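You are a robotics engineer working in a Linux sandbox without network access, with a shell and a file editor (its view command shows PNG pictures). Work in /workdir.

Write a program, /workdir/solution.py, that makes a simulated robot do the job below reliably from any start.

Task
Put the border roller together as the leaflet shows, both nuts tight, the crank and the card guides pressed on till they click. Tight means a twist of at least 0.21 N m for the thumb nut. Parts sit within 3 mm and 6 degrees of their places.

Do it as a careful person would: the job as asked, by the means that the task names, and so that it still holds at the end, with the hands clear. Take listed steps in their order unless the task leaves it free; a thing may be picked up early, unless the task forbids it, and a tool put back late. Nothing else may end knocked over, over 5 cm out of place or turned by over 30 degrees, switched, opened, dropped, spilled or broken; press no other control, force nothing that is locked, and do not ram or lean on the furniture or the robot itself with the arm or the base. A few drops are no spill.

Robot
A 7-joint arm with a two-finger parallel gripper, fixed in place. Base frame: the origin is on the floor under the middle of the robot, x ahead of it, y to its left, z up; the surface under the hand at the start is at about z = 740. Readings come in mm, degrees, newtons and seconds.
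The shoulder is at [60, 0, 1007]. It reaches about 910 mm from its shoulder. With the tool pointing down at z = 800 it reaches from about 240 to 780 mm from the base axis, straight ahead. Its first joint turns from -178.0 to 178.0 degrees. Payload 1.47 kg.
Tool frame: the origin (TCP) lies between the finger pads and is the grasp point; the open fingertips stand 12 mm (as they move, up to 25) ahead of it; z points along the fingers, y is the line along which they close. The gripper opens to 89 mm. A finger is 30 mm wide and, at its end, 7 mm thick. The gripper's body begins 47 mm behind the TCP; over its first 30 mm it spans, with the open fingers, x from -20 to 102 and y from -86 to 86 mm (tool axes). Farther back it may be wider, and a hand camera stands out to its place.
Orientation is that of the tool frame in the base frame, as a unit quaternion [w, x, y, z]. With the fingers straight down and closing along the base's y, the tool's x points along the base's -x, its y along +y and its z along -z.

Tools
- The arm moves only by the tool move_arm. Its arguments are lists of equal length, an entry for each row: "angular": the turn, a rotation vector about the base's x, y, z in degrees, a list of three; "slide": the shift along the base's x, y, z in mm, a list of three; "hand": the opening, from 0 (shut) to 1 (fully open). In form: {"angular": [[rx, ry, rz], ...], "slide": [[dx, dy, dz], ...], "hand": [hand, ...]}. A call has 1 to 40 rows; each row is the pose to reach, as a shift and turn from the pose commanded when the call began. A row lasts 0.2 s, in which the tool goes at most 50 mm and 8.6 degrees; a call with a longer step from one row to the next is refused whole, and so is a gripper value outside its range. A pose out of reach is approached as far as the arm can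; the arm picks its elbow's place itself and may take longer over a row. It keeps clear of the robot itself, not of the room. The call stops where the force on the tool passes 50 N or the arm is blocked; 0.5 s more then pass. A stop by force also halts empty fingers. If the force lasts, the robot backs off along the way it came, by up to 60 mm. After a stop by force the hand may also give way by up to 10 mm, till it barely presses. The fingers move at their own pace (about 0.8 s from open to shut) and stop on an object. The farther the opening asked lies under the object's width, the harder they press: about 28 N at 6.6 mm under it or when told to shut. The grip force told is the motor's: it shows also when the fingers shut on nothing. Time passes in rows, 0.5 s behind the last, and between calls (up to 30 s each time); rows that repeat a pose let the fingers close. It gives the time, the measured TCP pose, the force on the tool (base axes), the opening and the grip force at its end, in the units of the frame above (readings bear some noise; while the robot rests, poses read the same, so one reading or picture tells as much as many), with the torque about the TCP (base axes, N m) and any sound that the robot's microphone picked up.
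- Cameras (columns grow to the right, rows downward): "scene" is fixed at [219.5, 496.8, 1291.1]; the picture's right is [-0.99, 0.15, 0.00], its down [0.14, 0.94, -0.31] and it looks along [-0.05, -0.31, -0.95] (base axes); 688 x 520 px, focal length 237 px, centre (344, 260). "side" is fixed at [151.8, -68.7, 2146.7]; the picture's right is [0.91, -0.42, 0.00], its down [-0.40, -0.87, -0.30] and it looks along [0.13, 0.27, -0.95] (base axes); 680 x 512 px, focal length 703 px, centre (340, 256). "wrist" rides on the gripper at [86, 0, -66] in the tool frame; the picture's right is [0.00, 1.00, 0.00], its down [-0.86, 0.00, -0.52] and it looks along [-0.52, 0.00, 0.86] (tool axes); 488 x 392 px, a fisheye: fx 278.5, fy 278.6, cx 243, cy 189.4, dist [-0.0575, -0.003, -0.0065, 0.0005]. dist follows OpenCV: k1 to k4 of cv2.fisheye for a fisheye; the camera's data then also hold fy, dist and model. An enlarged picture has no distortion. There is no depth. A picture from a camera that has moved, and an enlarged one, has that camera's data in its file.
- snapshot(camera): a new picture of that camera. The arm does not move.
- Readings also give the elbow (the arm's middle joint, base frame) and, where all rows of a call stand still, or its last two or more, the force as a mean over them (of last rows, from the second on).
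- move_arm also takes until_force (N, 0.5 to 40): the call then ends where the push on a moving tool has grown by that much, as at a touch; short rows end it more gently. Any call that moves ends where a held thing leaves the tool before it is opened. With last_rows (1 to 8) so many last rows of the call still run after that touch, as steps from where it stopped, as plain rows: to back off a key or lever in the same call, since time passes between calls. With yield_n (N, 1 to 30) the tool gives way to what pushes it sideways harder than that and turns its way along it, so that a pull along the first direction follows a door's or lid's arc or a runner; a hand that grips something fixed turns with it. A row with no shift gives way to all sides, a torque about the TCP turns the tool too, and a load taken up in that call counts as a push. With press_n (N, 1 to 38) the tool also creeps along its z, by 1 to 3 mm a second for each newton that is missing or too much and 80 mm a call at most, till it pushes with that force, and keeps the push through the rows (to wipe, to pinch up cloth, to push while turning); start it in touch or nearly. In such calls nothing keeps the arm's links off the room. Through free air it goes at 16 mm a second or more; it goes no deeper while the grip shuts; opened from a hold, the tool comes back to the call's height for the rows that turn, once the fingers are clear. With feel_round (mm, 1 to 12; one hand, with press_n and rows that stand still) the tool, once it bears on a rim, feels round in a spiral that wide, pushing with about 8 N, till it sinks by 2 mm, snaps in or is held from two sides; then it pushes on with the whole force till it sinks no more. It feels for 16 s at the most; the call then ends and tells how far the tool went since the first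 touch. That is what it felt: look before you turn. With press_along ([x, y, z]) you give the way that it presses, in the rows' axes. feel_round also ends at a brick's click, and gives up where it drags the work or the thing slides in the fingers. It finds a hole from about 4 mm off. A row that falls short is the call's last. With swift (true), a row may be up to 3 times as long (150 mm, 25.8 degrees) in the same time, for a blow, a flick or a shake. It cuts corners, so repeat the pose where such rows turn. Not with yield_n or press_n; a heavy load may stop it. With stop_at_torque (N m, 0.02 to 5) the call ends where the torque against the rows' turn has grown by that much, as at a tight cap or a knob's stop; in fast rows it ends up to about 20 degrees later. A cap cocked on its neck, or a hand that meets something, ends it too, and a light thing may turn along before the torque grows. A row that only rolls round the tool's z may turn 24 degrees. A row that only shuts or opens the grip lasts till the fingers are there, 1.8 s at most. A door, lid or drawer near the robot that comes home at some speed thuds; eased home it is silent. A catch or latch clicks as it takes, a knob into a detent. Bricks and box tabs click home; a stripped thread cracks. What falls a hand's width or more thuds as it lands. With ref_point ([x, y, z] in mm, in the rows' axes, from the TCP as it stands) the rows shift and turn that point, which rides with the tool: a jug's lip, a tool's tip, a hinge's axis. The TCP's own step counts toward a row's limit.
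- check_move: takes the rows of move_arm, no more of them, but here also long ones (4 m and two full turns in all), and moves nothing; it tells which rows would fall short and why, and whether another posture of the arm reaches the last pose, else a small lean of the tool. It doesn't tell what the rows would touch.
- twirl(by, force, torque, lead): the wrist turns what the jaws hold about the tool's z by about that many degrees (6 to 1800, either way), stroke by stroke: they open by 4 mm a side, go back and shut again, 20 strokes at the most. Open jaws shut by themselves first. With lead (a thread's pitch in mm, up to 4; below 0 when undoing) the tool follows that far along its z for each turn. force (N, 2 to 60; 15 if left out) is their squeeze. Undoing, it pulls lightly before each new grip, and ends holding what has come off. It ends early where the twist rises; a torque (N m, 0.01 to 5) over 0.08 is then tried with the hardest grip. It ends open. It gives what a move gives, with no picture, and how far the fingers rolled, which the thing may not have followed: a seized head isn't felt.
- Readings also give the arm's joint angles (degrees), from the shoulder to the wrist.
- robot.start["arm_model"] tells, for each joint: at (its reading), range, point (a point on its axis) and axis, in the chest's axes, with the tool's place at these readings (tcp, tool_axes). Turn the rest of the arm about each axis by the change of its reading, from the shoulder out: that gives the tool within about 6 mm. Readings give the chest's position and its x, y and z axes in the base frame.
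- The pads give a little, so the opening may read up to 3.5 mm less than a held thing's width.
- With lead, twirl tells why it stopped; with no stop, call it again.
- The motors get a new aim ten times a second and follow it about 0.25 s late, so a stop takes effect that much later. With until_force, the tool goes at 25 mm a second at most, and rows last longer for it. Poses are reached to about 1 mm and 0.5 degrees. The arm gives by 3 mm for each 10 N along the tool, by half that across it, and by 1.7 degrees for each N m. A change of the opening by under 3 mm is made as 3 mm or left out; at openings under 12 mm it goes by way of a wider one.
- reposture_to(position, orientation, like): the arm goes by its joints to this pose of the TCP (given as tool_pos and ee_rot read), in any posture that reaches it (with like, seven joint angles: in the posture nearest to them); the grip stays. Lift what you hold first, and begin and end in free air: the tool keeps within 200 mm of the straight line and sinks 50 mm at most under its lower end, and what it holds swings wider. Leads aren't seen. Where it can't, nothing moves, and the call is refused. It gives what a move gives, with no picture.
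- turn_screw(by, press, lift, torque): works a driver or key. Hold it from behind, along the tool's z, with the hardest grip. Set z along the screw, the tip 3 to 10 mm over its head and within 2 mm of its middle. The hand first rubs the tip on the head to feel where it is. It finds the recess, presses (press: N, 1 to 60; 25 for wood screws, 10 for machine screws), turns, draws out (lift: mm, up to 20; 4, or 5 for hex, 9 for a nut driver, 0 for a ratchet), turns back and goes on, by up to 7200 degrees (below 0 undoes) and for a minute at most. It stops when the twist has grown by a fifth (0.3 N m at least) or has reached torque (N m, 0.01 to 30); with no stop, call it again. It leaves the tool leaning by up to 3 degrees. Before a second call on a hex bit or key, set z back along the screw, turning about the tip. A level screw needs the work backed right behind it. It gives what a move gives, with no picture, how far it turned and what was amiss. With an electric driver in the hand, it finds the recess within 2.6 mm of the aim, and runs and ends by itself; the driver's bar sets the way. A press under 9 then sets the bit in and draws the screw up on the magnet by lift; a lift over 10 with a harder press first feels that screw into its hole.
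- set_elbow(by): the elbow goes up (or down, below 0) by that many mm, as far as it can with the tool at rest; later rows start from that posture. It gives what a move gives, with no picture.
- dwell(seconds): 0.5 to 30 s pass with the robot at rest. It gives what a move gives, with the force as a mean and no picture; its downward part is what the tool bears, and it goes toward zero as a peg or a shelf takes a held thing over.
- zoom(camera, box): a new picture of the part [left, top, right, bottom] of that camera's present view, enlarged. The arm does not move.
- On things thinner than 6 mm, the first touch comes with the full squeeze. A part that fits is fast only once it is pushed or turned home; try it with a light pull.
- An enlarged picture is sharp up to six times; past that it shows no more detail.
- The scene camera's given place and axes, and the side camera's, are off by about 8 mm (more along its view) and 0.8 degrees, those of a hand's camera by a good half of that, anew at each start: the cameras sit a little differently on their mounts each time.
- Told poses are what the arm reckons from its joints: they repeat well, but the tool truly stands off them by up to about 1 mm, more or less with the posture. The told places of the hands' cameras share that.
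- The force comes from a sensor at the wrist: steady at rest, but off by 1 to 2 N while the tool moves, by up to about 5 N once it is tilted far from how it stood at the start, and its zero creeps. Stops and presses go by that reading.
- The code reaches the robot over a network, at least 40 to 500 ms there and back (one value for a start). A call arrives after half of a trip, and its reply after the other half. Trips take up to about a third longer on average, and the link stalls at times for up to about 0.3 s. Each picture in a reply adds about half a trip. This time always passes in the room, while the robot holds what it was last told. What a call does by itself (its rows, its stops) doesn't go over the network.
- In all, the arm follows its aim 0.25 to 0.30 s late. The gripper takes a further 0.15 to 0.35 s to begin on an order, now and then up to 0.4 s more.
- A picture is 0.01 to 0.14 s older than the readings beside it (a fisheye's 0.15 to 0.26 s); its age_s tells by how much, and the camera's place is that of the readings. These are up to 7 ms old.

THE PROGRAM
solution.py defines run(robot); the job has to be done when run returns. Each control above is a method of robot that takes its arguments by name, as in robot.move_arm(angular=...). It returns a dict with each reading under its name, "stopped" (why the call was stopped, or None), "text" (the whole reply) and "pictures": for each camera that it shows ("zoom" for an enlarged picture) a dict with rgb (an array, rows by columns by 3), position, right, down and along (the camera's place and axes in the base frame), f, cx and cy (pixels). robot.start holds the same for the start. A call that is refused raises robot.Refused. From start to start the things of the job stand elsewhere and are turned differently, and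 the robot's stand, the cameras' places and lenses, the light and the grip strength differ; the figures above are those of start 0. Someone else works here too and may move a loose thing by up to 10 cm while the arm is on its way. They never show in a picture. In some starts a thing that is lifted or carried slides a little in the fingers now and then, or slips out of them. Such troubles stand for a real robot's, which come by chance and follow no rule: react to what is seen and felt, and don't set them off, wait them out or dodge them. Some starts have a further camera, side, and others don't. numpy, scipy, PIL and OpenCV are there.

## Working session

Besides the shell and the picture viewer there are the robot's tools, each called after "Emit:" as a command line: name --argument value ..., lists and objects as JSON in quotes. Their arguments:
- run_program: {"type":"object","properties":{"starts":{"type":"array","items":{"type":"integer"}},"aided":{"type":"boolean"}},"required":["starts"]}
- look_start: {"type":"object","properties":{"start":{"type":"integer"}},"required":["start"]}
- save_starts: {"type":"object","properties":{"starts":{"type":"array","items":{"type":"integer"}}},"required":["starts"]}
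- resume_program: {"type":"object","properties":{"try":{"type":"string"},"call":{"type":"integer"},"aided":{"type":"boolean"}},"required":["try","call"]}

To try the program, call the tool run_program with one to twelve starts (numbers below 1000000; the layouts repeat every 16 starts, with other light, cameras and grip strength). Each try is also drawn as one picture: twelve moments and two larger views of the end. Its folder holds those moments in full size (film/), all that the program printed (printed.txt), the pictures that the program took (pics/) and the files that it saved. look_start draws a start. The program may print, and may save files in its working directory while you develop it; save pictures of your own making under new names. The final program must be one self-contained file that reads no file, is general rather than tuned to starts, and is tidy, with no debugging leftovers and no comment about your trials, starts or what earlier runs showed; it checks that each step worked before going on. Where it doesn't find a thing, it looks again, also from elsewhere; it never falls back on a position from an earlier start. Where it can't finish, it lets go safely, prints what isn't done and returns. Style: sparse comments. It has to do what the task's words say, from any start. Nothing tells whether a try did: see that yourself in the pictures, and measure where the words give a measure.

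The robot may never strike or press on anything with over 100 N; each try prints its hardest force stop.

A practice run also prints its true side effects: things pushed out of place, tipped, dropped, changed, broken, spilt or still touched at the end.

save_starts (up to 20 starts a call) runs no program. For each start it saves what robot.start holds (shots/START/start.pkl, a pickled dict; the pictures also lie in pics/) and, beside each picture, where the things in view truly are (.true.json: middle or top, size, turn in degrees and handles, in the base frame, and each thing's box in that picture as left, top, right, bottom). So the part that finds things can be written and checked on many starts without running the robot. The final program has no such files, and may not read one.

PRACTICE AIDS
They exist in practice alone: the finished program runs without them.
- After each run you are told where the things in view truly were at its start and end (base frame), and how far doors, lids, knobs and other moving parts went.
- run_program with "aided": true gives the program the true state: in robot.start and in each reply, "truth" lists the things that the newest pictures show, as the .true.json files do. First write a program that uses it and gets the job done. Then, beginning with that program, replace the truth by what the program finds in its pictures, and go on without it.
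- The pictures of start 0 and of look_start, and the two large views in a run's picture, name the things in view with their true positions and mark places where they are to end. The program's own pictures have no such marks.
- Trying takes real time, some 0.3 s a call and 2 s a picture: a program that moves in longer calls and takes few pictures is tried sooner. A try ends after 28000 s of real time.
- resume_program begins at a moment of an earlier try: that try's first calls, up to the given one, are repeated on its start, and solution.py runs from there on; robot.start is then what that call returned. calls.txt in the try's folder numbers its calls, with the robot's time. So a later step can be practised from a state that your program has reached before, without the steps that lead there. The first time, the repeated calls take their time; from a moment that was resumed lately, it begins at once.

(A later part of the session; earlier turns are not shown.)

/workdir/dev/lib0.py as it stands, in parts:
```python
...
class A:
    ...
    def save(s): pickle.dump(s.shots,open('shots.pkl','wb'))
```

View /tmp/ends053.png

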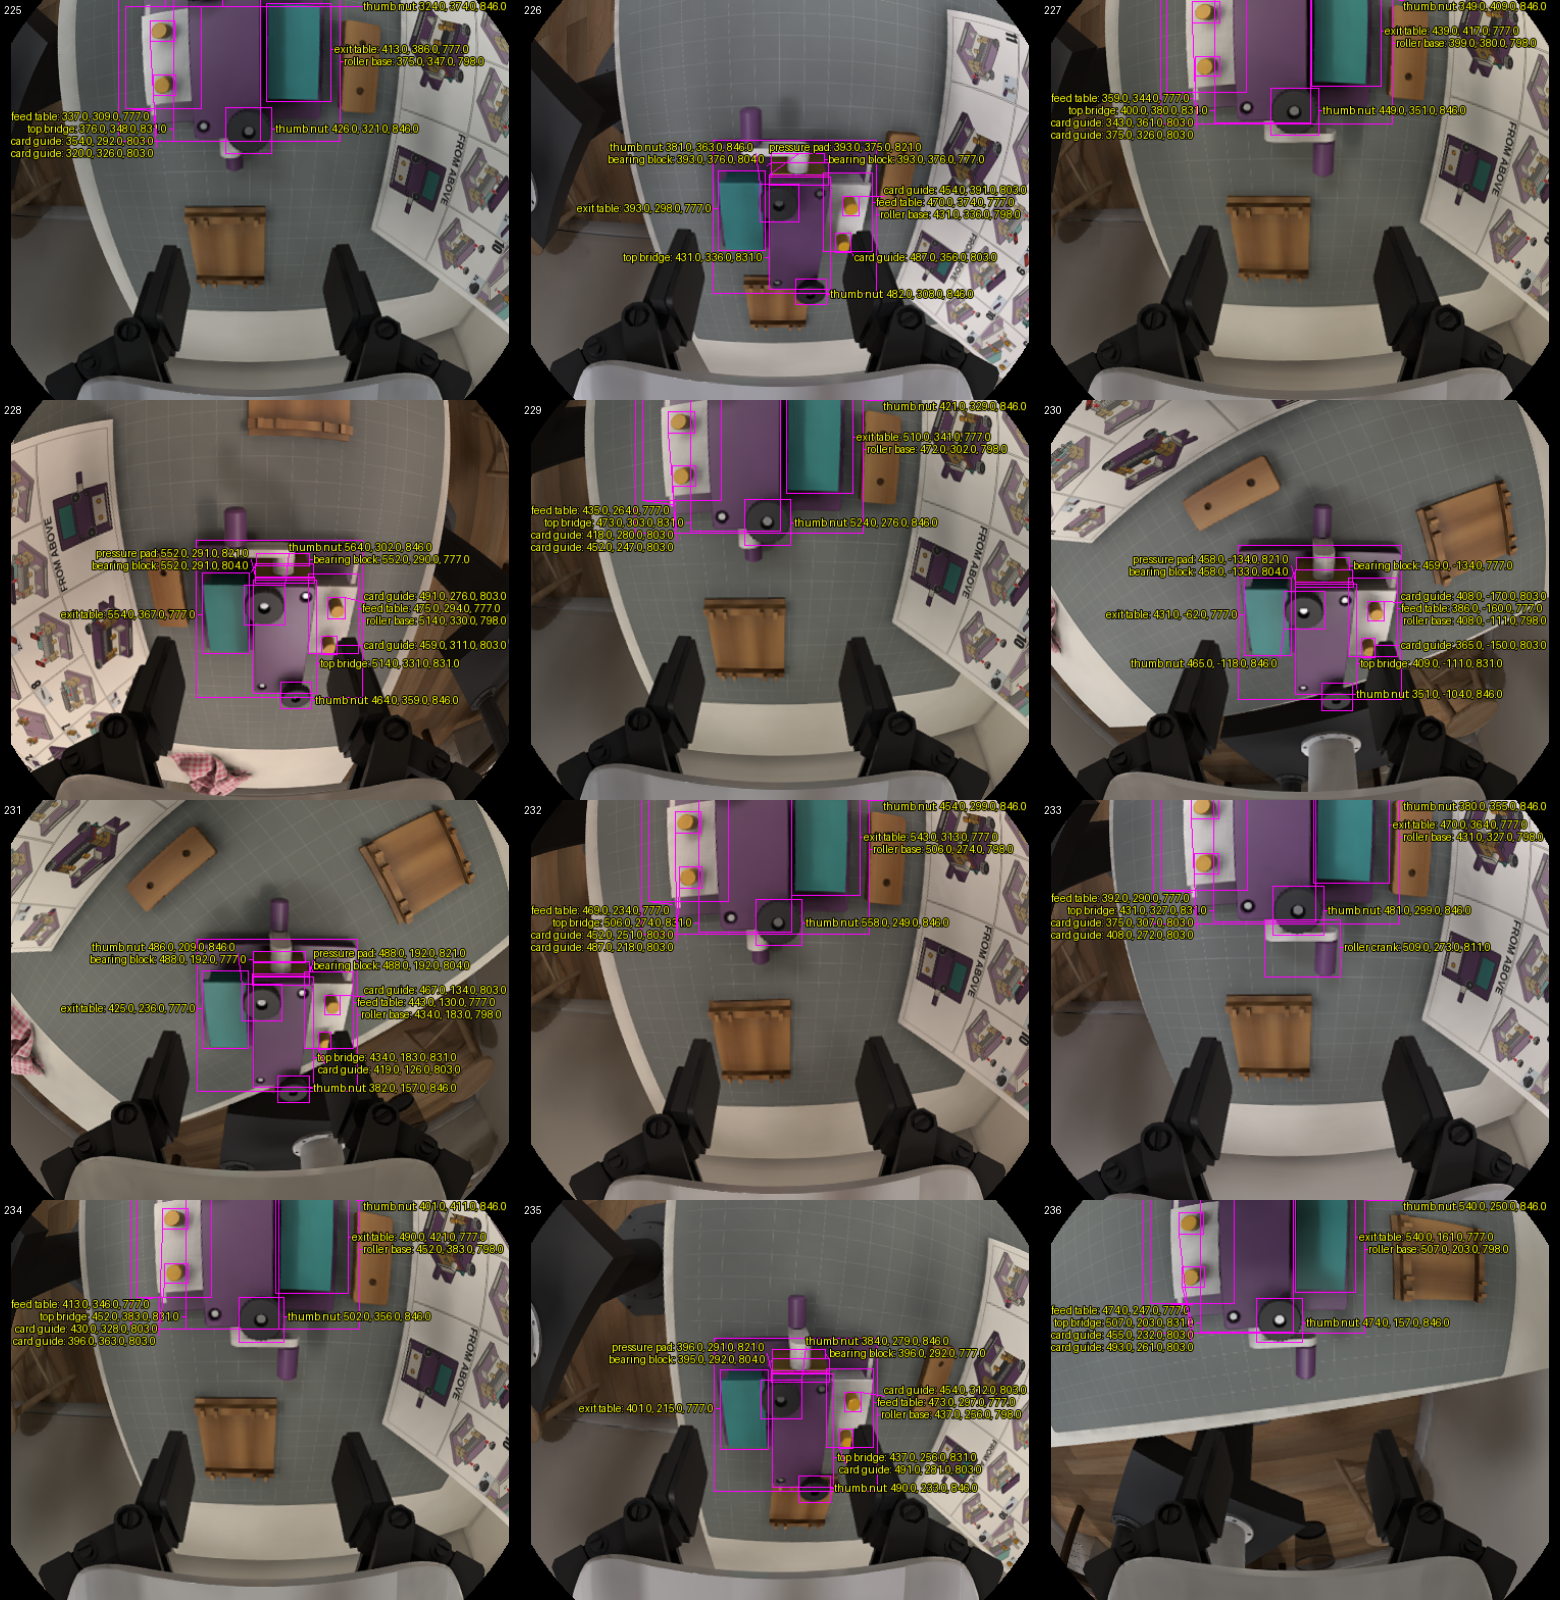

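```bash
cd /workdir/runs; for s in $(seq 213 224); do f=$(ls 052_start$s/log.txt 052_start$s/printed.txt 2>/dev/null | head -1); echo "$s snaps=$(grep -c -i 'snap' $f) torque=$(grep -c 'torque asked' $f) crack=$(grep -c -i crack $f)"; done; f=052_start213/log.txt; grep -i "snap\|twirl\|torque" $f | cut -c1-330 | head -30; diff <(grep -v '^\s*\(log\|note\)(' /tmp/dev_052.py) /workdir/solution.py | head -70
```

```text
213 snaps=3 torque=2 crack=0
214 snaps=3 torque=2 crack=0
215 snaps=3 torque=2 crack=0
216 snaps=3 torque=2 crack=0
217 snaps=3 torque=2 crack=0
218 snaps=3 torque=2 crack=0
219 snaps=3 torque=2 crack=0
220 snaps=3 torque=2 crack=0
221 snaps=3 torque=2 crack=0
222 snaps=3 torque=2 crack=0
223 snaps=3 torque=2 crack=0
224 snaps=3 torque=2 crack=0
   248 press 0.7 ['snap']
   302 press 0.5 ['snap']
   483 twirl 3.91 fingers rolled: 1050.0 | strokes: 7 {'fingers rolled': 1050.0, 'strokes': 7}
   484 twirl 1.51 fingers rolled: 900.0 | strokes: 6 {'fingers rolled': 900.0, 'strokes': 6}
   485 twirl 1.21 fingers rolled: 232.0 | strokes: 4 | stopped: the twist at the wrist rose to the torque asked for {'fingers rolled': 232.0, 'strokes': 4}
   511 twirl 4.11 fingers rolled: 1200.0 | strokes: 7 {'fingers rolled': 1200.0, 'strokes': 7}
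   512 twirl 2.41 fingers rolled: 890.0 | strokes: 6 {'fingers rolled': 890.0, 'strokes': 6}
   513 twirl 2.41 fingers rolled: 111.0 | strokes: 3 | stopped: the twist at the wrist rose to the torque asked for {'fingers rolled': 111.0, 'strokes': 3}
   538 seat -0.46 [ 3.3 -2.4  0.8] ['snap']
2345,2417d2344
< 
< 
< import pickle,time as _t,traceback,os
< np.set_printoptions(suppress=True,linewidth=170,precision=2)
< class Spy:
<     def __init__(s,robot): s.r=robot; s.start=robot.start; s.Refused=robot.Refused; s.n=0; s.truth=robot.start.get('truth',[]); s.pics=0
<     def __getattr__(s,name):
<         f=getattr(s.r,name)
<         def g(**a):
<             s.n+=1
<             if s.n==2400: raise RuntimeError('too long')
<             try: r=f(**a)
<             except s.Refused as e:
<             if r.get('truth'): s.truth=r['truth']
<             if r.get('stopped') and 'as much as was asked' not in r['stopped'] and name!='twirl' and 'feel_round' not in a: log('STOP',name,r['stopped'][:160],r['tool_pos'],r['width'])
<             if r.get('heard') and r['heard']!='snap': log('HEARD',r['heard'])
<             return r
<         return g
< VIEWS=[]
< _view=Arm.view
< def view(self,box=None):
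<     v=_view(self,box); VIEWS.append((self.robot.n,cv2.imencode('.png',v.rgb)[1],v.f,v.c,v.dist,v.frame,v.told,v.tool,self.width)); v.n=self.robot.n; return v
< Arm.view=view
< def dump(extra=None): pickle.dump((VIEWS,extra),open('views.pkl','wb'))
< SPY=[None]
< LOG=open('log.txt','w',buffering=1)
< def log(*a): print('  ',SPY[0].n,*[round(float(x),2) if isinstance(x,(float,np.floating)) else x for x in a],file=LOG)
< def truth(name,near):
<     c=[x for x in SPY[0].truth if x['name']==name]
<     return min(c,key=lambda x:np.linalg.norm(np.array(x['centre'])-near)) if c else None
< def save_state(j,i):
<     pickle.dump(dict(mount=j.arm.mount,camera=j.arm.camera,floor=j.floor,base=j.base,leaflet=j.leaflet,things=[(t.kind.name,t.T,t.merit,t.sure) for t in j.things],clutter=[[apply(T,s) for s in c.solids] for c,T in j.clutter],mounted=[(k.name,T) for k,T in j.mounted],charts=[(c.view.n) for c in j.charts],call=SPY[0].n),open(f'state{i}.pkl','wb'))
< NOTES=[]
< def note(kind,views,T,tag): NOTES.append((kind.name,[v.n for v in views],T,tag))
< def dump(extra=None): pickle.dump((VIEWS,extra),open('views.pkl','wb')); pickle.dump(NOTES,open('notes.pkl','wb'))
< def load_state(j,path):
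<     s=pickle.load(open(path,'rb')); K={k.name:k for k in KIT}
<     j.arm.mount,j.arm.camera,j.floor,j.base,j.leaflet=[s[k] for k in ('mount','camera','floor','base','leaflet')]
<     j.things=[]
<     for n,T,m,sure in s['things']: t=Thing(K[n],T,m); t.sure=sure; j.things.append(t)
<     j.clutter=[(Shape(c),np.eye(4)) for c in s['clutter']]; j.mounted=[(K[n],T) for n,T in s['mounted']]
<     for n,rgb,f,c,dist,frame,told,tool,w in s['chartviews']:
<         v=View(dict(rgb=rgb if rgb.ndim==3 else cv2.imdecode(rgb,1),f=f[0],fy=f[1],cx=c[0],cy=c[1],position=told[:3,3],right=told[:3,0],down=told[:3,1],along=told[:3,2]),tool,w)
<         v.c,v.dist,v.frame,v.n=c,dist,frame,n; j.charts.append(j.chart(v)); VIEWS.append((v.n,rgb,f,c,dist,frame,told,tool,w))
<     j.arm.opening=s['opening']; SPY[0].n=s['call']
< def save_state(j,i):
<     ns=[c.view.n for c in j.charts]
<     pickle.dump(dict(mount=j.arm.mount,camera=j.arm.camera,floor=j.floor,base=j.base,leaflet=j.leaflet,things=[(t.kind.name,t.T,t.merit,t.sure) for t in j.things],clutter=[[apply(T,s) for s in c.solids] for c,T in j.clutter],mounted=[(k.name,T) for k,T in j.mounted],chartviews=[v for v in VIEWS if v[0] in ns],opening=j.arm.opening,call=SPY[0].n),open(f'state{i}.pkl','wb'))
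< def said(r):
<     skip=('time','tool_pos','ee_rot','contact_force','moment','width','grip_force','joint','elbow','chest','mean force','truth','pictures')
<     return ' | '.join(l[:260] for l in r['text'].split('\n') if l and not l.startswith(skip))+' '+str({k:v for k,v in r.items() if not k.startswith(skip+('text','stopped'))})[:200]
< 
< 
< RESUME=None
< def run(robot):
<     robot=SPY[0]=Spy(robot); now=robot.start
<     if RESUME: robot.start=pickle.load(open(f'/workdir/runs/{RESUME[0]}/start.pkl','rb'))
<     pickle.dump(robot.start,open('start.pkl','wb'))
<     j=Job(robot); t=_t.process_time(); first=0; j.arm.reading=now
<     try:
<         if RESUME:
<             load_state(j,f'/workdir/runs/{RESUME[0]}/state{RESUME[1]}.pkl'); first=RESUME[1]
<             if os.path.exists('/workdir/dev/patch.py'): exec(open('/workdir/dev/patch.py').read(),{**globals(),'j':j})
<         else:
<             j.get_ready(); log('cal',j.arm.mount,j.base[:3,3],heading(j.base[:,0]),_t.process_time()-t)
<         for i,step in list(enumerate(STEPS))[first:]:
<             print('STEP',i,step.kind.name,robot.n,'%.0f'%(_t.process_time()-t),file=LOG); save_state(j,i)
<             j.do(step)
<         print('DONE')
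```

```bash
cd /workdir/runs/053_start233; python3 - <<'E'
from PIL import Image
Image.open('film/09_1019s.png').convert('RGB').save('/tmp/a.png')
im=Image.open('/tmp/a.png'); print(im.size)
w,h=im.size
im.crop((int(w*.25),int(h*.45),int(w*.55),int(h*.8))).resize((900,int(900*.35*h/(.3*w))),Image.LANCZOS).save('/tmp/a.png')
E
```

```text
(640, 400)
```

View /tmp/a.png

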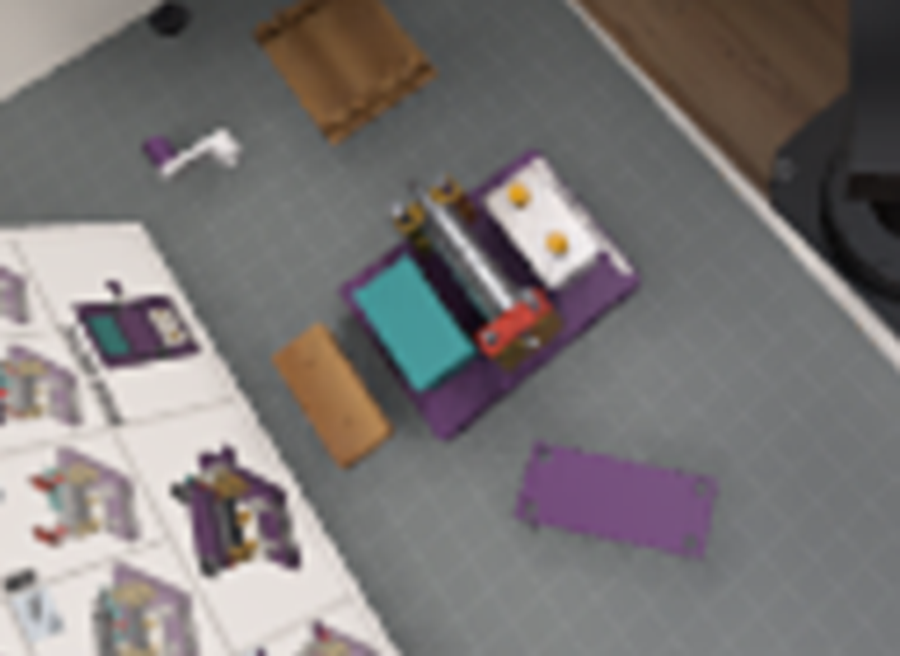

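Emit:
run_program --starts '[237,238,239,240,241,242,243,244,253,254,255,256]' --aided false

```text
start 237: the program ran to its end; ended at 1542 s after 675 calls; force stops 0; side effects: none; picture: runs/054_start237/film.png
truly, at the start (base frame, mm): roller base middle [457.0, -111.0, 798.0], turned -90.0 degrees; bearing block middle [328.0, -219.0, 759.0], turned 123.0 degrees; bearing block middle [372.0, 62.0, 759.0], turned 42.0 degrees; bearing block middle [335.0, 274.0, 758.0], turned -47.0 degrees; bearing block middle [270.0, 165.0, 759.0], turned 14.0 degrees; pressure pad middle [583.0, -237.0, 750.0], turned 149.0 degrees; pressure pad middle [398.0, -488.0, 750.0], turned 160.0 degrees; plain roller middle [411.0, -361.0, 766.0], turned 0.0 degrees; dotted roller middle [471.0, -370.0, 766.0], turned 0.0 degrees; feed table middle [282.0, -32.0, 766.0], turned 98.0 degrees; exit table middle [447.0, 172.0, 766.0], turned 100.0 degrees; top bridge middle [629.0, 130.0, 752.0], turned 3.0 degrees; card guide middle [516.0, -292.0, 753.0], turned 135.0 degrees; card guide middle [524.0, 18.0, 753.0], turned -34.0 degrees; thumb nut middle [298.0, -444.0, 755.0], turned -137.0 degrees; thumb nut middle [503.0, -483.0, 755.0], turned -119.0 degrees
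truly, at the end (base frame, mm): roller base middle [457.0, -112.0, 798.0], turned -90.0 degrees; bearing block middle [458.0, -57.0, 804.0], turned 90.0 degrees; bearing block middle [458.0, -57.0, 777.0], turned 90.0 degrees; bearing block middle [458.0, -167.0, 804.0], turned -90.0 degrees; bearing block middle [458.0, -166.0, 777.0], turned -90.0 degrees; pressure pad middle [458.0, -166.0, 821.0], turned 90.0 degrees; pressure pad middle [458.0, -57.0, 821.0], turned -90.0 degrees; plain roller middle [458.0, -112.0, 785.0], turned 0.0 degrees; dotted roller middle [458.0, -120.0, 812.0], turned -180.0 degrees; feed table middle [404.0, -112.0, 777.0], turned 90.0 degrees; exit table middle [512.0, -112.0, 777.0], turned 90.0 degrees; top bridge middle [458.0, -111.0, 831.0], turned 90.0 degrees; card guide middle [404.0, -136.0, 803.0], turned -45.0 degrees; card guide middle [404.0, -88.0, 803.0], turned -18.0 degrees; thumb nut middle [441.0, -57.0, 846.0], turned -140.0 degrees; thumb nut middle [474.0, -167.0, 846.0], turned -48.0 degrees
With the pressure pad: the part slipped out of the fingers.
The border roller is assembled.

start 238: the program ran to its end; ended at 1410 s after 605 calls; force stops 0; side effects: none; picture: runs/054_start238/film.png
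truly, at the start (base frame, mm): roller base middle [264.0, 445.0, 798.0], turned -48.0 degrees; bearing block middle [274.0, 596.0, 759.0], turned -53.0 degrees; bearing block middle [-6.0, 487.0, 759.0], turned 90.0 degrees; bearing block middle [25.0, 572.0, 759.0], turned 46.0 degrees; bearing block middle [-31.0, 550.0, 759.0], turned 74.0 degrees; pressure pad middle [314.0, 235.0, 750.0], turned -170.0 degrees; pressure pad middle [617.0, 347.0, 750.0], turned 168.0 degrees; plain roller middle [399.0, 230.0, 766.0], turned 42.0 degrees; dotted roller middle [449.0, 264.0, 766.0], turned 42.0 degrees; feed table middle [168.0, 535.0, 766.0], turned -30.0 degrees; exit table middle [-91.0, 632.0, 763.0], turned 101.0 degrees; top bridge middle [95.0, 696.0, 752.0], turned -36.0 degrees; card guide middle [410.0, 528.0, 753.0], turned -46.0 degrees; card guide middle [153.0, 309.0, 753.0], turned 62.0 degrees; thumb nut middle [346.0, 90.0, 755.0], turned -48.0 degrees; thumb nut middle [472.0, 110.0, 755.0], turned 176.0 degrees
truly, at the end (base frame, mm): roller base middle [264.0, 445.0, 798.0], turned -48.0 degrees; bearing block middle [302.0, 405.0, 777.0], turned 132.0 degrees; bearing block middle [228.0, 486.0, 804.0], turned -48.0 degrees; bearing block middle [227.0, 487.0, 777.0], turned -48.0 degrees; bearing block middle [301.0, 405.0, 804.0], turned -48.0 degrees; pressure pad middle [302.0, 405.0, 821.0], turned -48.0 degrees; plain roller middle [264.0, 446.0, 785.0], turned 42.0 degrees; dotted roller middle [270.0, 440.0, 811.0], turned -138.0 degrees; feed table middle [225.0, 409.0, 777.0], turned -48.0 degrees; exit table middle [304.0, 482.0, 777.0], turned -48.0 degrees; top bridge middle [264.0, 446.0, 831.0], turned -48.0 degrees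; card guide middle [208.0, 427.0, 803.0], turned 144.0 degrees; card guide middle [241.0, 392.0, 803.0], turned 1.0 degrees; thumb nut middle [314.0, 416.0, 846.0], turned -19.0 degrees; thumb nut middle [215.0, 475.0, 846.0], turned -158.0 degrees; roller crank middle [327.0, 377.0, 791.0], turned -140.0 degrees
The border roller is assembled.

start 239: the program ran to its end; ended at 1581 s after 716 calls; force stops 0; side effects: none; picture: runs/054_start239/film.png
truly, at the start (base frame, mm): roller base middle [513.0, 298.0, 798.0], turned -80.0 degrees; bearing block middle [593.0, 540.0, 759.0], turned -116.0 degrees; bearing block middle [307.0, 516.0, 759.0], turned 31.0 degrees; bearing block middle [187.0, 550.0, 758.0], turned 161.0 degrees; bearing block middle [366.0, 635.0, 759.0], turned -59.0 degrees; pressure pad middle [703.0, 329.0, 750.0], turned -60.0 degrees; pressure pad middle [656.0, -11.0, 750.0], turned -176.0 degrees; plain roller middle [689.0, 144.0, 766.0], turned 42.0 degrees; dotted roller middle [739.0, 179.0, 766.0], turned 42.0 degrees; feed table middle [436.0, 477.0, 766.0], turned 102.0 degrees; exit table middle [236.0, 689.0, 760.0], turned -144.0 degrees; top bridge middle [462.0, 580.0, 752.0], turned -48.0 degrees; card guide middle [654.0, 340.0, 753.0], turned 172.0 degrees; card guide middle [396.0, 385.0, 753.0], turned 17.0 degrees; thumb nut middle [814.0, 84.0, 755.0], turned 78.0 degrees; thumb nut middle [749.0, 42.0, 755.0], turned 54.0 degrees
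truly, at the end (base frame, mm): roller base middle [513.0, 297.0, 798.0], turned -80.0 degrees; bearing block middle [523.0, 243.0, 777.0], turned -80.0 degrees; bearing block middle [503.0, 352.0, 777.0], turned 100.0 degrees; bearing block middle [523.0, 243.0, 804.0], turned -80.0 degrees; bearing block middle [504.0, 352.0, 804.0], turned -80.0 degrees; pressure pad middle [523.0, 244.0, 821.0], turned -80.0 degrees; pressure pad middle [504.0, 351.0, 821.0], turned 100.0 degrees; plain roller middle [514.0, 297.0, 785.0], turned 10.0 degrees; dotted roller middle [515.0, 290.0, 811.0], turned 10.0 degrees; feed table middle [460.0, 288.0, 777.0], turned 100.0 degrees; exit table middle [566.0, 307.0, 777.0], turned 100.0 degrees; top bridge middle [514.0, 297.0, 831.0], turned 100.0 degrees; card guide middle [456.0, 312.0, 803.0], turned -33.0 degrees; card guide middle [464.0, 265.0, 803.0], turned 70.0 degrees; thumb nut middle [487.0, 349.0, 846.0], turned 7.0 degrees; thumb nut middle [539.0, 246.0, 846.0], turned 83.0 degrees
The border roller is assembled.

start 240: the program ran to its end; ended at 1147 s after 521 calls; force stops 0; side effects: none; picture: runs/054_start240/film.png
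truly, at the start (base frame, mm): roller base middle [359.0, 303.0, 798.0], turned 52.0 degrees; bearing block middle [354.0, 506.0, 759.0], turned -23.0 degrees; bearing block middle [87.0, 451.0, 759.0], turned 80.0 degrees; bearing block middle [59.0, 399.0, 759.0], turned -124.0 degrees; bearing block middle [27.0, 495.0, 759.0], turned -95.0 degrees; pressure pad middle [178.0, 303.0, 750.0], turned 30.0 degrees; pressure pad middle [563.0, -14.0, 750.0], turned -49.0 degrees; plain roller middle [497.0, 129.0, 766.0], turned 45.0 degrees; dotted roller middle [546.0, 166.0, 766.0], turned 45.0 degrees; feed table middle [255.0, 418.0, 766.0], turned 140.0 degrees; exit table middle [112.0, 562.0, 766.0], turned 89.0 degrees; top bridge middle [243.0, 648.0, 752.0], turned 54.0 degrees; card guide middle [154.0, 358.0, 753.0], turned 138.0 degrees; card guide middle [486.0, 332.0, 753.0], turned -136.0 degrees; thumb nut middle [463.0, -35.0, 755.0], turned 153.0 degrees; thumb nut middle [480.0, 32.0, 755.0], turned 71.0 degrees
truly, at the end (base frame, mm): roller base middle [359.0, 304.0, 798.0], turned 52.0 degrees; bearing block middle [394.0, 347.0, 777.0], turned 52.0 degrees; bearing block middle [325.0, 261.0, 804.0], turned 51.0 degrees; bearing block middle [325.0, 261.0, 777.0], turned -128.0 degrees; bearing block middle [393.0, 347.0, 804.0], turned -129.0 degrees; pressure pad middle [325.0, 260.0, 821.0], turned -129.0 degrees; pressure pad middle [394.0, 347.0, 821.0], turned 51.0 degrees; plain roller middle [360.0, 304.0, 785.0], turned 141.0 degrees; dotted roller middle [364.0, 310.0, 811.0], turned -38.0 degrees; feed table middle [401.0, 270.0, 777.0], turned -129.0 degrees; exit table middle [317.0, 337.0, 777.0], turned 52.0 degrees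; top bridge middle [360.0, 304.0, 831.0], turned 51.0 degrees; card guide middle [387.0, 252.0, 803.0], turned 21.0 degrees; card guide middle [416.0, 289.0, 803.0], turned 20.0 degrees; thumb nut middle [338.0, 250.0, 846.0], turned 64.0 degrees; thumb nut middle [380.0, 357.0, 846.0], turned 75.0 degrees
The border roller is assembled.

start 241: the program ran to its end; ended at 1480 s after 678 calls; force stops 0; side effects: none; picture: runs/054_start241/film.png
truly, at the start (base frame, mm): roller base middle [376.0, 348.0, 798.0], turned -45.0 degrees; bearing block middle [271.0, 442.0, 759.0], turned -80.0 degrees; bearing block middle [140.0, 609.0, 759.0], turned 59.0 degrees; bearing block middle [67.0, 413.0, 759.0], turned -156.0 degrees; bearing block middle [190.0, 421.0, 759.0], turned -128.0 degrees; pressure pad middle [314.0, 168.0, 750.0], turned -69.0 degrees; pressure pad middle [492.0, 78.0, 750.0], turned 138.0 degrees; plain roller middle [520.0, 138.0, 766.0], turned 45.0 degrees; dotted roller middle [568.0, 175.0, 766.0], turned 45.0 degrees; feed table middle [253.0, 269.0, 766.0], turned 107.0 degrees; exit table middle [53.0, 552.0, 763.0], turned 135.0 degrees; top bridge middle [259.0, 606.0, 752.0], turned -28.0 degrees; card guide middle [611.0, 306.0, 753.0], turned 123.0 degrees; card guide middle [367.0, 467.0, 753.0], turned -69.0 degrees; thumb nut middle [465.0, 21.0, 755.0], turned 161.0 degrees; thumb nut middle [588.0, -19.0, 749.0], turned 74.0 degrees
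truly, at the end (base frame, mm): roller base middle [376.0, 348.0, 798.0], turned -45.0 degrees; bearing block middle [337.0, 387.0, 777.0], turned 135.0 degrees; bearing block middle [414.0, 309.0, 804.0], turned 135.0 degrees; bearing block middle [415.0, 309.0, 777.0], turned 135.0 degrees; bearing block middle [337.0, 387.0, 804.0], turned -45.0 degrees; pressure pad middle [415.0, 309.0, 821.0], turned -45.0 degrees; pressure pad middle [338.0, 387.0, 821.0], turned -45.0 degrees; plain roller middle [376.0, 348.0, 785.0], turned 45.0 degrees; dotted roller middle [382.0, 342.0, 811.0], turned 45.0 degrees; feed table middle [338.0, 310.0, 777.0], turned 135.0 degrees; exit table middle [414.0, 386.0, 777.0], turned -45.0 degrees; top bridge middle [376.0, 348.0, 831.0], turned 135.0 degrees; card guide middle [355.0, 293.0, 803.0], turned 44.0 degrees; card guide middle [321.0, 327.0, 803.0], turned -156.0 degrees; thumb nut middle [325.0, 375.0, 846.0], turned 139.0 degrees; thumb nut middle [427.0, 321.0, 846.0], turned -168.0 degrees
The border roller is assembled.

start 242: the program ran to its end; ended at 1240 s after 568 calls; force stops 0; side effects: none; picture: runs/054_start242/film.png
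truly, at the start (base frame, mm): roller base middle [433.0, 336.0, 798.0], turned 134.0 degrees; bearing block middle [397.0, 525.0, 759.0], turned -98.0 degrees; bearing block middle [72.0, 589.0, 758.0], turned 70.0 degrees; bearing block middle [125.0, 426.0, 759.0], turned 148.0 degrees; bearing block middle [116.0, 519.0, 759.0], turned 35.0 degrees; pressure pad middle [415.0, 166.0, 750.0], turned -50.0 degrees; pressure pad middle [692.0, 112.0, 750.0], turned -79.0 degrees; plain roller middle [544.0, 156.0, 766.0], turned 46.0 degrees; dotted roller middle [592.0, 193.0, 766.0], turned 46.0 degrees; feed table middle [245.0, 380.0, 766.0], turned 135.0 degrees; exit table middle [237.0, 533.0, 766.0], turned -29.0 degrees; top bridge middle [278.0, 656.0, 752.0], turned -97.0 degrees; card guide middle [321.0, 363.0, 753.0], turned 112.0 degrees; card guide middle [367.0, 570.0, 753.0], turned -13.0 degrees; thumb nut middle [711.0, 248.0, 755.0], turned -38.0 degrees; thumb nut middle [566.0, -17.0, 755.0], turned -34.0 degrees
truly, at the end (base frame, mm): roller base middle [433.0, 336.0, 798.0], turned 133.0 degrees; bearing block middle [395.0, 376.0, 777.0], turned 133.0 degrees; bearing block middle [395.0, 376.0, 804.0], turned 133.0 degrees; bearing block middle [471.0, 296.0, 777.0], turned -47.0 degrees; bearing block middle [471.0, 297.0, 804.0], turned -47.0 degrees; pressure pad middle [471.0, 297.0, 821.0], turned -47.0 degrees; pressure pad middle [395.0, 377.0, 821.0], turned -47.0 degrees; plain roller middle [433.0, 337.0, 785.0], turned 43.0 degrees; dotted roller middle [428.0, 342.0, 811.0], turned 43.0 degrees; feed table middle [472.0, 373.0, 777.0], turned 133.0 degrees; exit table middle [394.0, 299.0, 777.0], turned 133.0 degrees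; top bridge middle [432.0, 336.0, 831.0], turned 133.0 degrees; card guide middle [456.0, 390.0, 803.0], turned 67.0 degrees; card guide middle [489.0, 355.0, 803.0], turned 45.0 degrees; thumb nut middle [383.0, 364.0, 846.0], turned -109.0 degrees; thumb nut middle [483.0, 308.0, 846.0], turned -12.0 degrees
The border roller is assembled.

start 243: the program ran to its end; ended at 1073 s after 473 calls; force stops 0; side effects: none; picture: runs/054_start243/film.png
truly, at the start (base frame, mm): roller base middle [399.0, 380.0, 798.0], turned -47.0 degrees; bearing block middle [476.0, 271.0, 759.0], turned -150.0 degrees; bearing block middle [235.0, 682.0, 759.0], turned -85.0 degrees; bearing block middle [42.0, 541.0, 759.0], turned 104.0 degrees; bearing block middle [221.0, 597.0, 759.0], turned 176.0 degrees; pressure pad middle [339.0, 214.0, 750.0], turned -15.0 degrees; pressure pad middle [526.0, -13.0, 750.0], turned -178.0 degrees; plain roller middle [534.0, 165.0, 766.0], turned 43.0 degrees; dotted roller middle [584.0, 199.0, 766.0], turned 43.0 degrees; feed table middle [269.0, 478.0, 766.0], turned -47.0 degrees; exit table middle [137.0, 640.0, 763.0], turned 126.0 degrees; top bridge middle [331.0, 566.0, 752.0], turned -122.0 degrees; card guide middle [385.0, 517.0, 753.0], turned -5.0 degrees; card guide middle [606.0, 340.0, 753.0], turned 151.0 degrees; thumb nut middle [701.0, 165.0, 755.0], turned -46.0 degrees; thumb nut middle [665.0, 211.0, 755.0], turned 132.0 degrees
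truly, at the end (base frame, mm): roller base middle [397.0, 374.0, 798.0], turned -51.0 degrees; bearing block middle [191.0, 520.0, 759.0], turned 120.0 degrees; bearing block middle [432.0, 331.0, 777.0], turned -51.0 degrees; bearing block middle [41.0, 541.0, 759.0], turned 104.0 degrees; bearing block middle [362.0, 417.0, 777.0], turned 129.0 degrees; pressure pad middle [339.0, 214.0, 750.0], turned -15.0 degrees; pressure pad middle [526.0, -13.0, 750.0], turned -178.0 degrees; plain roller middle [534.0, 165.0, 766.0], turned 43.0 degrees; dotted roller middle [584.0, 199.0, 766.0], turned 42.0 degrees; feed table middle [269.0, 478.0, 766.0], turned -47.0 degrees; exit table middle [134.0, 645.0, 763.0], turned 126.0 degrees; top bridge middle [331.0, 567.0, 752.0], turned -122.0 degrees; card guide middle [386.0, 518.0, 753.0], turned 58.0 degrees; card guide middle [607.0, 341.0, 753.0], turned 74.0 degrees; thumb nut middle [701.0, 165.0, 755.0], turned -46.0 degrees; thumb nut middle [665.0, 212.0, 755.0], turned 132.0 degrees
With the bearing block: the part slipped out of the fingers.
With the bearing block: the bearing block sits badly in the fingers.
With the bearing block: the bearing block sits badly in the fingers.
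With the bearing block: the bearing block does not go into its place.
With the bearing block: the bearing block sits badly in the fingers.
With the bearing block: the bearing block sits badly in the fingers.
With the bearing block: the bearing block sits badly in the fingers.
With the bearing block: the bearing block sits badly in the fingers.
With the bearing block: the bearing block sits badly in the fingers.
With the bearing block: the bearing block sits badly in the fingers.
With the bearing block: the bearing block sits badly in the fingers.
With the bearing block: the bearing block sits badly in the fingers.
Stopped: the bearing block could not be mounted. Not done: bearing block, plain roller, feed table, exit table, card guide, card guide, bearing block, bearing block, dotted roller, pressure pad, pressure pad, top bridge, thumb nut, thumb nut, crank

start 244: the program ran to its end; ended at 1452 s after 641 calls; force stops 0; side effects: none; picture: runs/054_start244/film.png
truly, at the start (base frame, mm): roller base middle [514.0, 330.0, 798.0], turned -47.0 degrees; bearing block middle [498.0, 165.0, 759.0], turned -134.0 degrees; bearing block middle [218.0, 554.0, 759.0], turned -145.0 degrees; bearing block middle [269.0, 433.0, 759.0], turned 113.0 degrees; bearing block middle [187.0, 483.0, 759.0], turned 57.0 degrees; pressure pad middle [711.0, 307.0, 750.0], turned 18.0 degrees; pressure pad middle [607.0, 60.0, 750.0], turned -173.0 degrees; plain roller middle [651.0, 116.0, 766.0], turned 43.0 degrees; dotted roller middle [701.0, 151.0, 766.0], turned 43.0 degrees; feed table middle [404.0, 410.0, 766.0], turned -146.0 degrees; exit table middle [341.0, 487.0, 766.0], turned 66.0 degrees; top bridge middle [431.0, 621.0, 752.0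], turned -143.0 degrees; card guide middle [516.0, 467.0, 753.0], turned -73.0 degrees; card guide middle [452.0, 216.0, 753.0], turned 141.0 degrees; thumb nut middle [828.0, 183.0, 755.0], turned 64.0 degrees; thumb nut middle [627.0, -3.0, 755.0], turned -104.0 degrees
truly, at the end (base frame, mm): roller base middle [514.0, 330.0, 798.0], turned -47.0 degrees; bearing block middle [552.0, 291.0, 777.0], turned -47.0 degrees; bearing block middle [477.0, 371.0, 804.0], turned -47.0 degrees; bearing block middle [552.0, 291.0, 804.0], turned -47.0 degrees; bearing block middle [477.0, 371.0, 777.0], turned -47.0 degrees; pressure pad middle [477.0, 370.0, 821.0], turned -47.0 degrees; pressure pad middle [551.0, 290.0, 821.0], turned -47.0 degrees; plain roller middle [515.0, 331.0, 785.0], turned -137.0 degrees; dotted roller middle [520.0, 325.0, 811.0], turned -137.0 degrees; feed table middle [475.0, 294.0, 777.0], turned 133.0 degrees; exit table middle [554.0, 367.0, 777.0], turned 133.0 degrees; top bridge middle [515.0, 331.0, 831.0], turned 133.0 degrees; card guide middle [491.0, 276.0, 803.0], turned 8.0 degrees; card guide middle [458.0, 312.0, 803.0], turned 25.0 degrees; thumb nut middle [564.0, 302.0, 846.0], turned 96.0 degrees; thumb nut middle [464.0, 359.0, 846.0], turned 98.0 degrees
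The border roller is assembled.

start 253: the program ran to its end; ended at 1342 s after 565 calls; force stops 0; side effects: none; picture: runs/054_start253/film.png
truly, at the start (base frame, mm): roller base middle [457.0, -112.0, 798.0], turned -90.0 degrees; bearing block middle [328.0, -219.0, 759.0], turned 123.0 degrees; bearing block middle [372.0, 62.0, 759.0], turned 42.0 degrees; bearing block middle [335.0, 274.0, 758.0], turned -47.0 degrees; bearing block middle [270.0, 165.0, 759.0], turned 14.0 degrees; pressure pad middle [583.0, -237.0, 750.0], turned 149.0 degrees; pressure pad middle [398.0, -488.0, 750.0], turned 160.0 degrees; plain roller middle [411.0, -361.0, 766.0], turned 0.0 degrees; dotted roller middle [471.0, -370.0, 766.0], turned 0.0 degrees; feed table middle [282.0, -32.0, 766.0], turned 98.0 degrees; exit table middle [447.0, 171.0, 766.0], turned 100.0 degrees; top bridge middle [629.0, 130.0, 752.0], turned 3.0 degrees; card guide middle [516.0, -292.0, 753.0], turned 135.0 degrees; card guide middle [524.0, 18.0, 753.0], turned -34.0 degrees; thumb nut middle [298.0, -444.0, 755.0], turned -137.0 degrees; thumb nut middle [503.0, -483.0, 755.0], turned -119.0 degrees
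truly, at the end (base frame, mm): roller base middle [457.0, -111.0, 798.0], turned -90.0 degrees; bearing block middle [458.0, -57.0, 804.0], turned 90.0 degrees; bearing block middle [458.0, -57.0, 777.0], turned -90.0 degrees; bearing block middle [458.0, -166.0, 804.0], turned -90.0 degrees; bearing block middle [458.0, -166.0, 777.0], turned 90.0 degrees; pressure pad middle [458.0, -56.0, 821.0], turned -91.0 degrees; pressure pad middle [457.0, -167.0, 821.0], turned -90.0 degrees; plain roller middle [458.0, -112.0, 785.0], turned 180.0 degrees; dotted roller middle [458.0, -119.0, 811.0], turned 180.0 degrees; feed table middle [404.0, -111.0, 777.0], turned 90.0 degrees; exit table middle [512.0, -112.0, 777.0], turned -90.0 degrees; top bridge middle [458.0, -112.0, 831.0], turned 90.0 degrees; card guide middle [404.0, -135.0, 803.0], turned -40.0 degrees; card guide middle [404.0, -87.0, 803.0], turned 158.0 degrees; thumb nut middle [474.0, -167.0, 846.0], turned -86.0 degrees; thumb nut middle [441.0, -56.0, 846.0], turned -165.0 degrees
The border roller is assembled.

start 254: the program ran to its end; ended at 1467 s after 667 calls; force stops 0; side effects: none; picture: runs/054_start254/film.png
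truly, at the start (base frame, mm): roller base middle [264.0, 445.0, 798.0], turned -48.0 degrees; bearing block middle [274.0, 596.0, 759.0], turned -53.0 degrees; bearing block middle [-6.0, 487.0, 759.0], turned 90.0 degrees; bearing block middle [25.0, 572.0, 759.0], turned 46.0 degrees; bearing block middle [-31.0, 550.0, 759.0], turned 74.0 degrees; pressure pad middle [314.0, 235.0, 750.0], turned -170.0 degrees; pressure pad middle [617.0, 347.0, 750.0], turned 168.0 degrees; plain roller middle [399.0, 230.0, 766.0], turned 42.0 degrees; dotted roller middle [449.0, 264.0, 766.0], turned 42.0 degrees; feed table middle [168.0, 535.0, 766.0], turned -30.0 degrees; exit table middle [-91.0, 632.0, 763.0], turned 101.0 degrees; top bridge middle [95.0, 696.0, 752.0], turned -36.0 degrees; card guide middle [410.0, 528.0, 753.0], turned -46.0 degrees; card guide middle [153.0, 309.0, 753.0], turned 62.0 degrees; thumb nut middle [346.0, 90.0, 755.0], turned -48.0 degrees; thumb nut middle [472.0, 110.0, 755.0], turned 176.0 degrees
truly, at the end (base frame, mm): roller base middle [263.0, 444.0, 798.0], turned -47.0 degrees; bearing block middle [301.0, 404.0, 777.0], turned -47.0 degrees; bearing block middle [226.0, 484.0, 804.0], turned -47.0 degrees; bearing block middle [226.0, 484.0, 777.0], turned -47.0 degrees; bearing block middle [301.0, 404.0, 804.0], turned -47.0 degrees; pressure pad middle [301.0, 404.0, 821.0], turned -47.0 degrees; pressure pad middle [226.0, 483.0, 821.0], turned 133.0 degrees; plain roller middle [263.0, 444.0, 785.0], turned -137.0 degrees; dotted roller middle [269.0, 438.0, 811.0], turned 43.0 degrees; feed table middle [224.0, 407.0, 777.0], turned -47.0 degrees; exit table middle [303.0, 480.0, 777.0], turned 133.0 degrees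; top bridge middle [264.0, 444.0, 831.0], turned 133.0 degrees; card guide middle [207.0, 425.0, 803.0], turned -18.0 degrees; card guide middle [240.0, 390.0, 803.0], turned 61.0 degrees; thumb nut middle [313.0, 415.0, 846.0], turned -93.0 degrees; thumb nut middle [213.0, 472.0, 846.0], turned -103.0 degrees
With the card guide: the part slipped out of the fingers.
The border roller is assembled.

start 255: the program ran to its end; ended at 1628 s after 746 calls; force stops 0; side effects: none; picture: runs/054_start255/film.png
truly, at the start (base frame, mm): roller base middle [513.0, 298.0, 798.0], turned -80.0 degrees; bearing block middle [593.0, 540.0, 759.0], turned -116.0 degrees; bearing block middle [307.0, 516.0, 759.0], turned 31.0 degrees; bearing block middle [187.0, 550.0, 758.0], turned 161.0 degrees; bearing block middle [366.0, 635.0, 759.0], turned -59.0 degrees; pressure pad middle [703.0, 329.0, 750.0], turned -60.0 degrees; pressure pad middle [656.0, -11.0, 750.0], turned -176.0 degrees; plain roller middle [689.0, 144.0, 766.0], turned 42.0 degrees; dotted roller middle [739.0, 179.0, 766.0], turned 42.0 degrees; feed table middle [436.0, 477.0, 766.0], turned 102.0 degrees; exit table middle [236.0, 689.0, 760.0], turned -144.0 degrees; top bridge middle [462.0, 580.0, 752.0], turned -48.0 degrees; card guide middle [654.0, 340.0, 753.0], turned 172.0 degrees; card guide middle [396.0, 385.0, 753.0], turned 17.0 degrees; thumb nut middle [814.0, 84.0, 755.0], turned 78.0 degrees; thumb nut middle [749.0, 42.0, 755.0], turned 54.0 degrees
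truly, at the end (base frame, mm): roller base middle [513.0, 298.0, 798.0], turned -80.0 degrees; bearing block middle [503.0, 352.0, 804.0], turned 100.0 degrees; bearing block middle [503.0, 352.0, 777.0], turned -80.0 degrees; bearing block middle [523.0, 244.0, 804.0], turned -80.0 degrees; bearing block middle [523.0, 244.0, 777.0], turned 100.0 degrees; pressure pad middle [503.0, 352.0, 821.0], turned -80.0 degrees; pressure pad middle [522.0, 244.0, 821.0], turned -80.0 degrees; plain roller middle [513.0, 298.0, 785.0], turned -170.0 degrees; dotted roller middle [514.0, 290.0, 811.0], turned -170.0 degrees; feed table middle [460.0, 288.0, 777.0], turned -80.0 degrees; exit table middle [566.0, 307.0, 777.0], turned -80.0 degrees; top bridge middle [513.0, 298.0, 831.0], turned 100.0 degrees; card guide middle [455.0, 312.0, 803.0], turned 144.0 degrees; card guide middle [464.0, 265.0, 803.0], turned -148.0 degrees; thumb nut middle [486.0, 349.0, 846.0], turned 11.0 degrees; thumb nut middle [539.0, 247.0, 846.0], turned -114.0 degrees
With the bearing block: the part slipped out of the fingers.
With the crank: the part slipped out of the fingers.
The border roller is assembled.

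start 256: the program ran to its end; ended at 1276 s after 537 calls; force stops 0; side effects: none; picture: runs/054_start256/film.png
truly, at the start (base frame, mm): roller base middle [359.0, 303.0, 798.0], turned 52.0 degrees; bearing block middle [354.0, 506.0, 759.0], turned -23.0 degrees; bearing block middle [87.0, 451.0, 759.0], turned 80.0 degrees; bearing block middle [59.0, 399.0, 759.0], turned -124.0 degrees; bearing block middle [27.0, 495.0, 759.0], turned -95.0 degrees; pressure pad middle [178.0, 303.0, 750.0], turned 30.0 degrees; pressure pad middle [563.0, -14.0, 750.0], turned -49.0 degrees; plain roller middle [497.0, 129.0, 766.0], turned 45.0 degrees; dotted roller middle [546.0, 166.0, 766.0], turned 45.0 degrees; feed table middle [255.0, 418.0, 766.0], turned 140.0 degrees; exit table middle [112.0, 562.0, 766.0], turned 89.0 degrees; top bridge middle [243.0, 648.0, 752.0], turned 54.0 degrees; card guide middle [154.0, 358.0, 753.0], turned 138.0 degrees; card guide middle [486.0, 332.0, 753.0], turned -136.0 degrees; thumb nut middle [463.0, -35.0, 755.0], turned 153.0 degrees; thumb nut middle [480.0, 32.0, 755.0], turned 71.0 degrees
truly, at the end (base frame, mm): roller base middle [359.0, 303.0, 798.0], turned 52.0 degrees; bearing block middle [325.0, 261.0, 777.0], turned 52.0 degrees; bearing block middle [325.0, 260.0, 804.0], turned 52.0 degrees; bearing block middle [394.0, 347.0, 777.0], turned -129.0 degrees; bearing block middle [394.0, 347.0, 804.0], turned -129.0 degrees; pressure pad middle [325.0, 261.0, 821.0], turned -129.0 degrees; pressure pad middle [393.0, 347.0, 821.0], turned -128.0 degrees; plain roller middle [360.0, 303.0, 785.0], turned -38.0 degrees; dotted roller middle [364.0, 309.0, 811.0],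 turned -38.0 degrees; feed table middle [402.0, 270.0, 777.0], turned -128.0 degrees; exit table middle [317.0, 337.0, 777.0], turned 52.0 degrees; top bridge middle [359.0, 304.0, 831.0], turned 52.0 degrees; card guide middle [417.0, 289.0, 803.0], turned 62.0 degrees; card guide middle [387.0, 251.0, 803.0], turned -70.0 degrees; thumb nut middle [338.0, 250.0, 846.0], turned -67.0 degrees; thumb nut middle [380.0, 357.0, 846.0], turned -54.0 degrees
The border roller is assembled.
```

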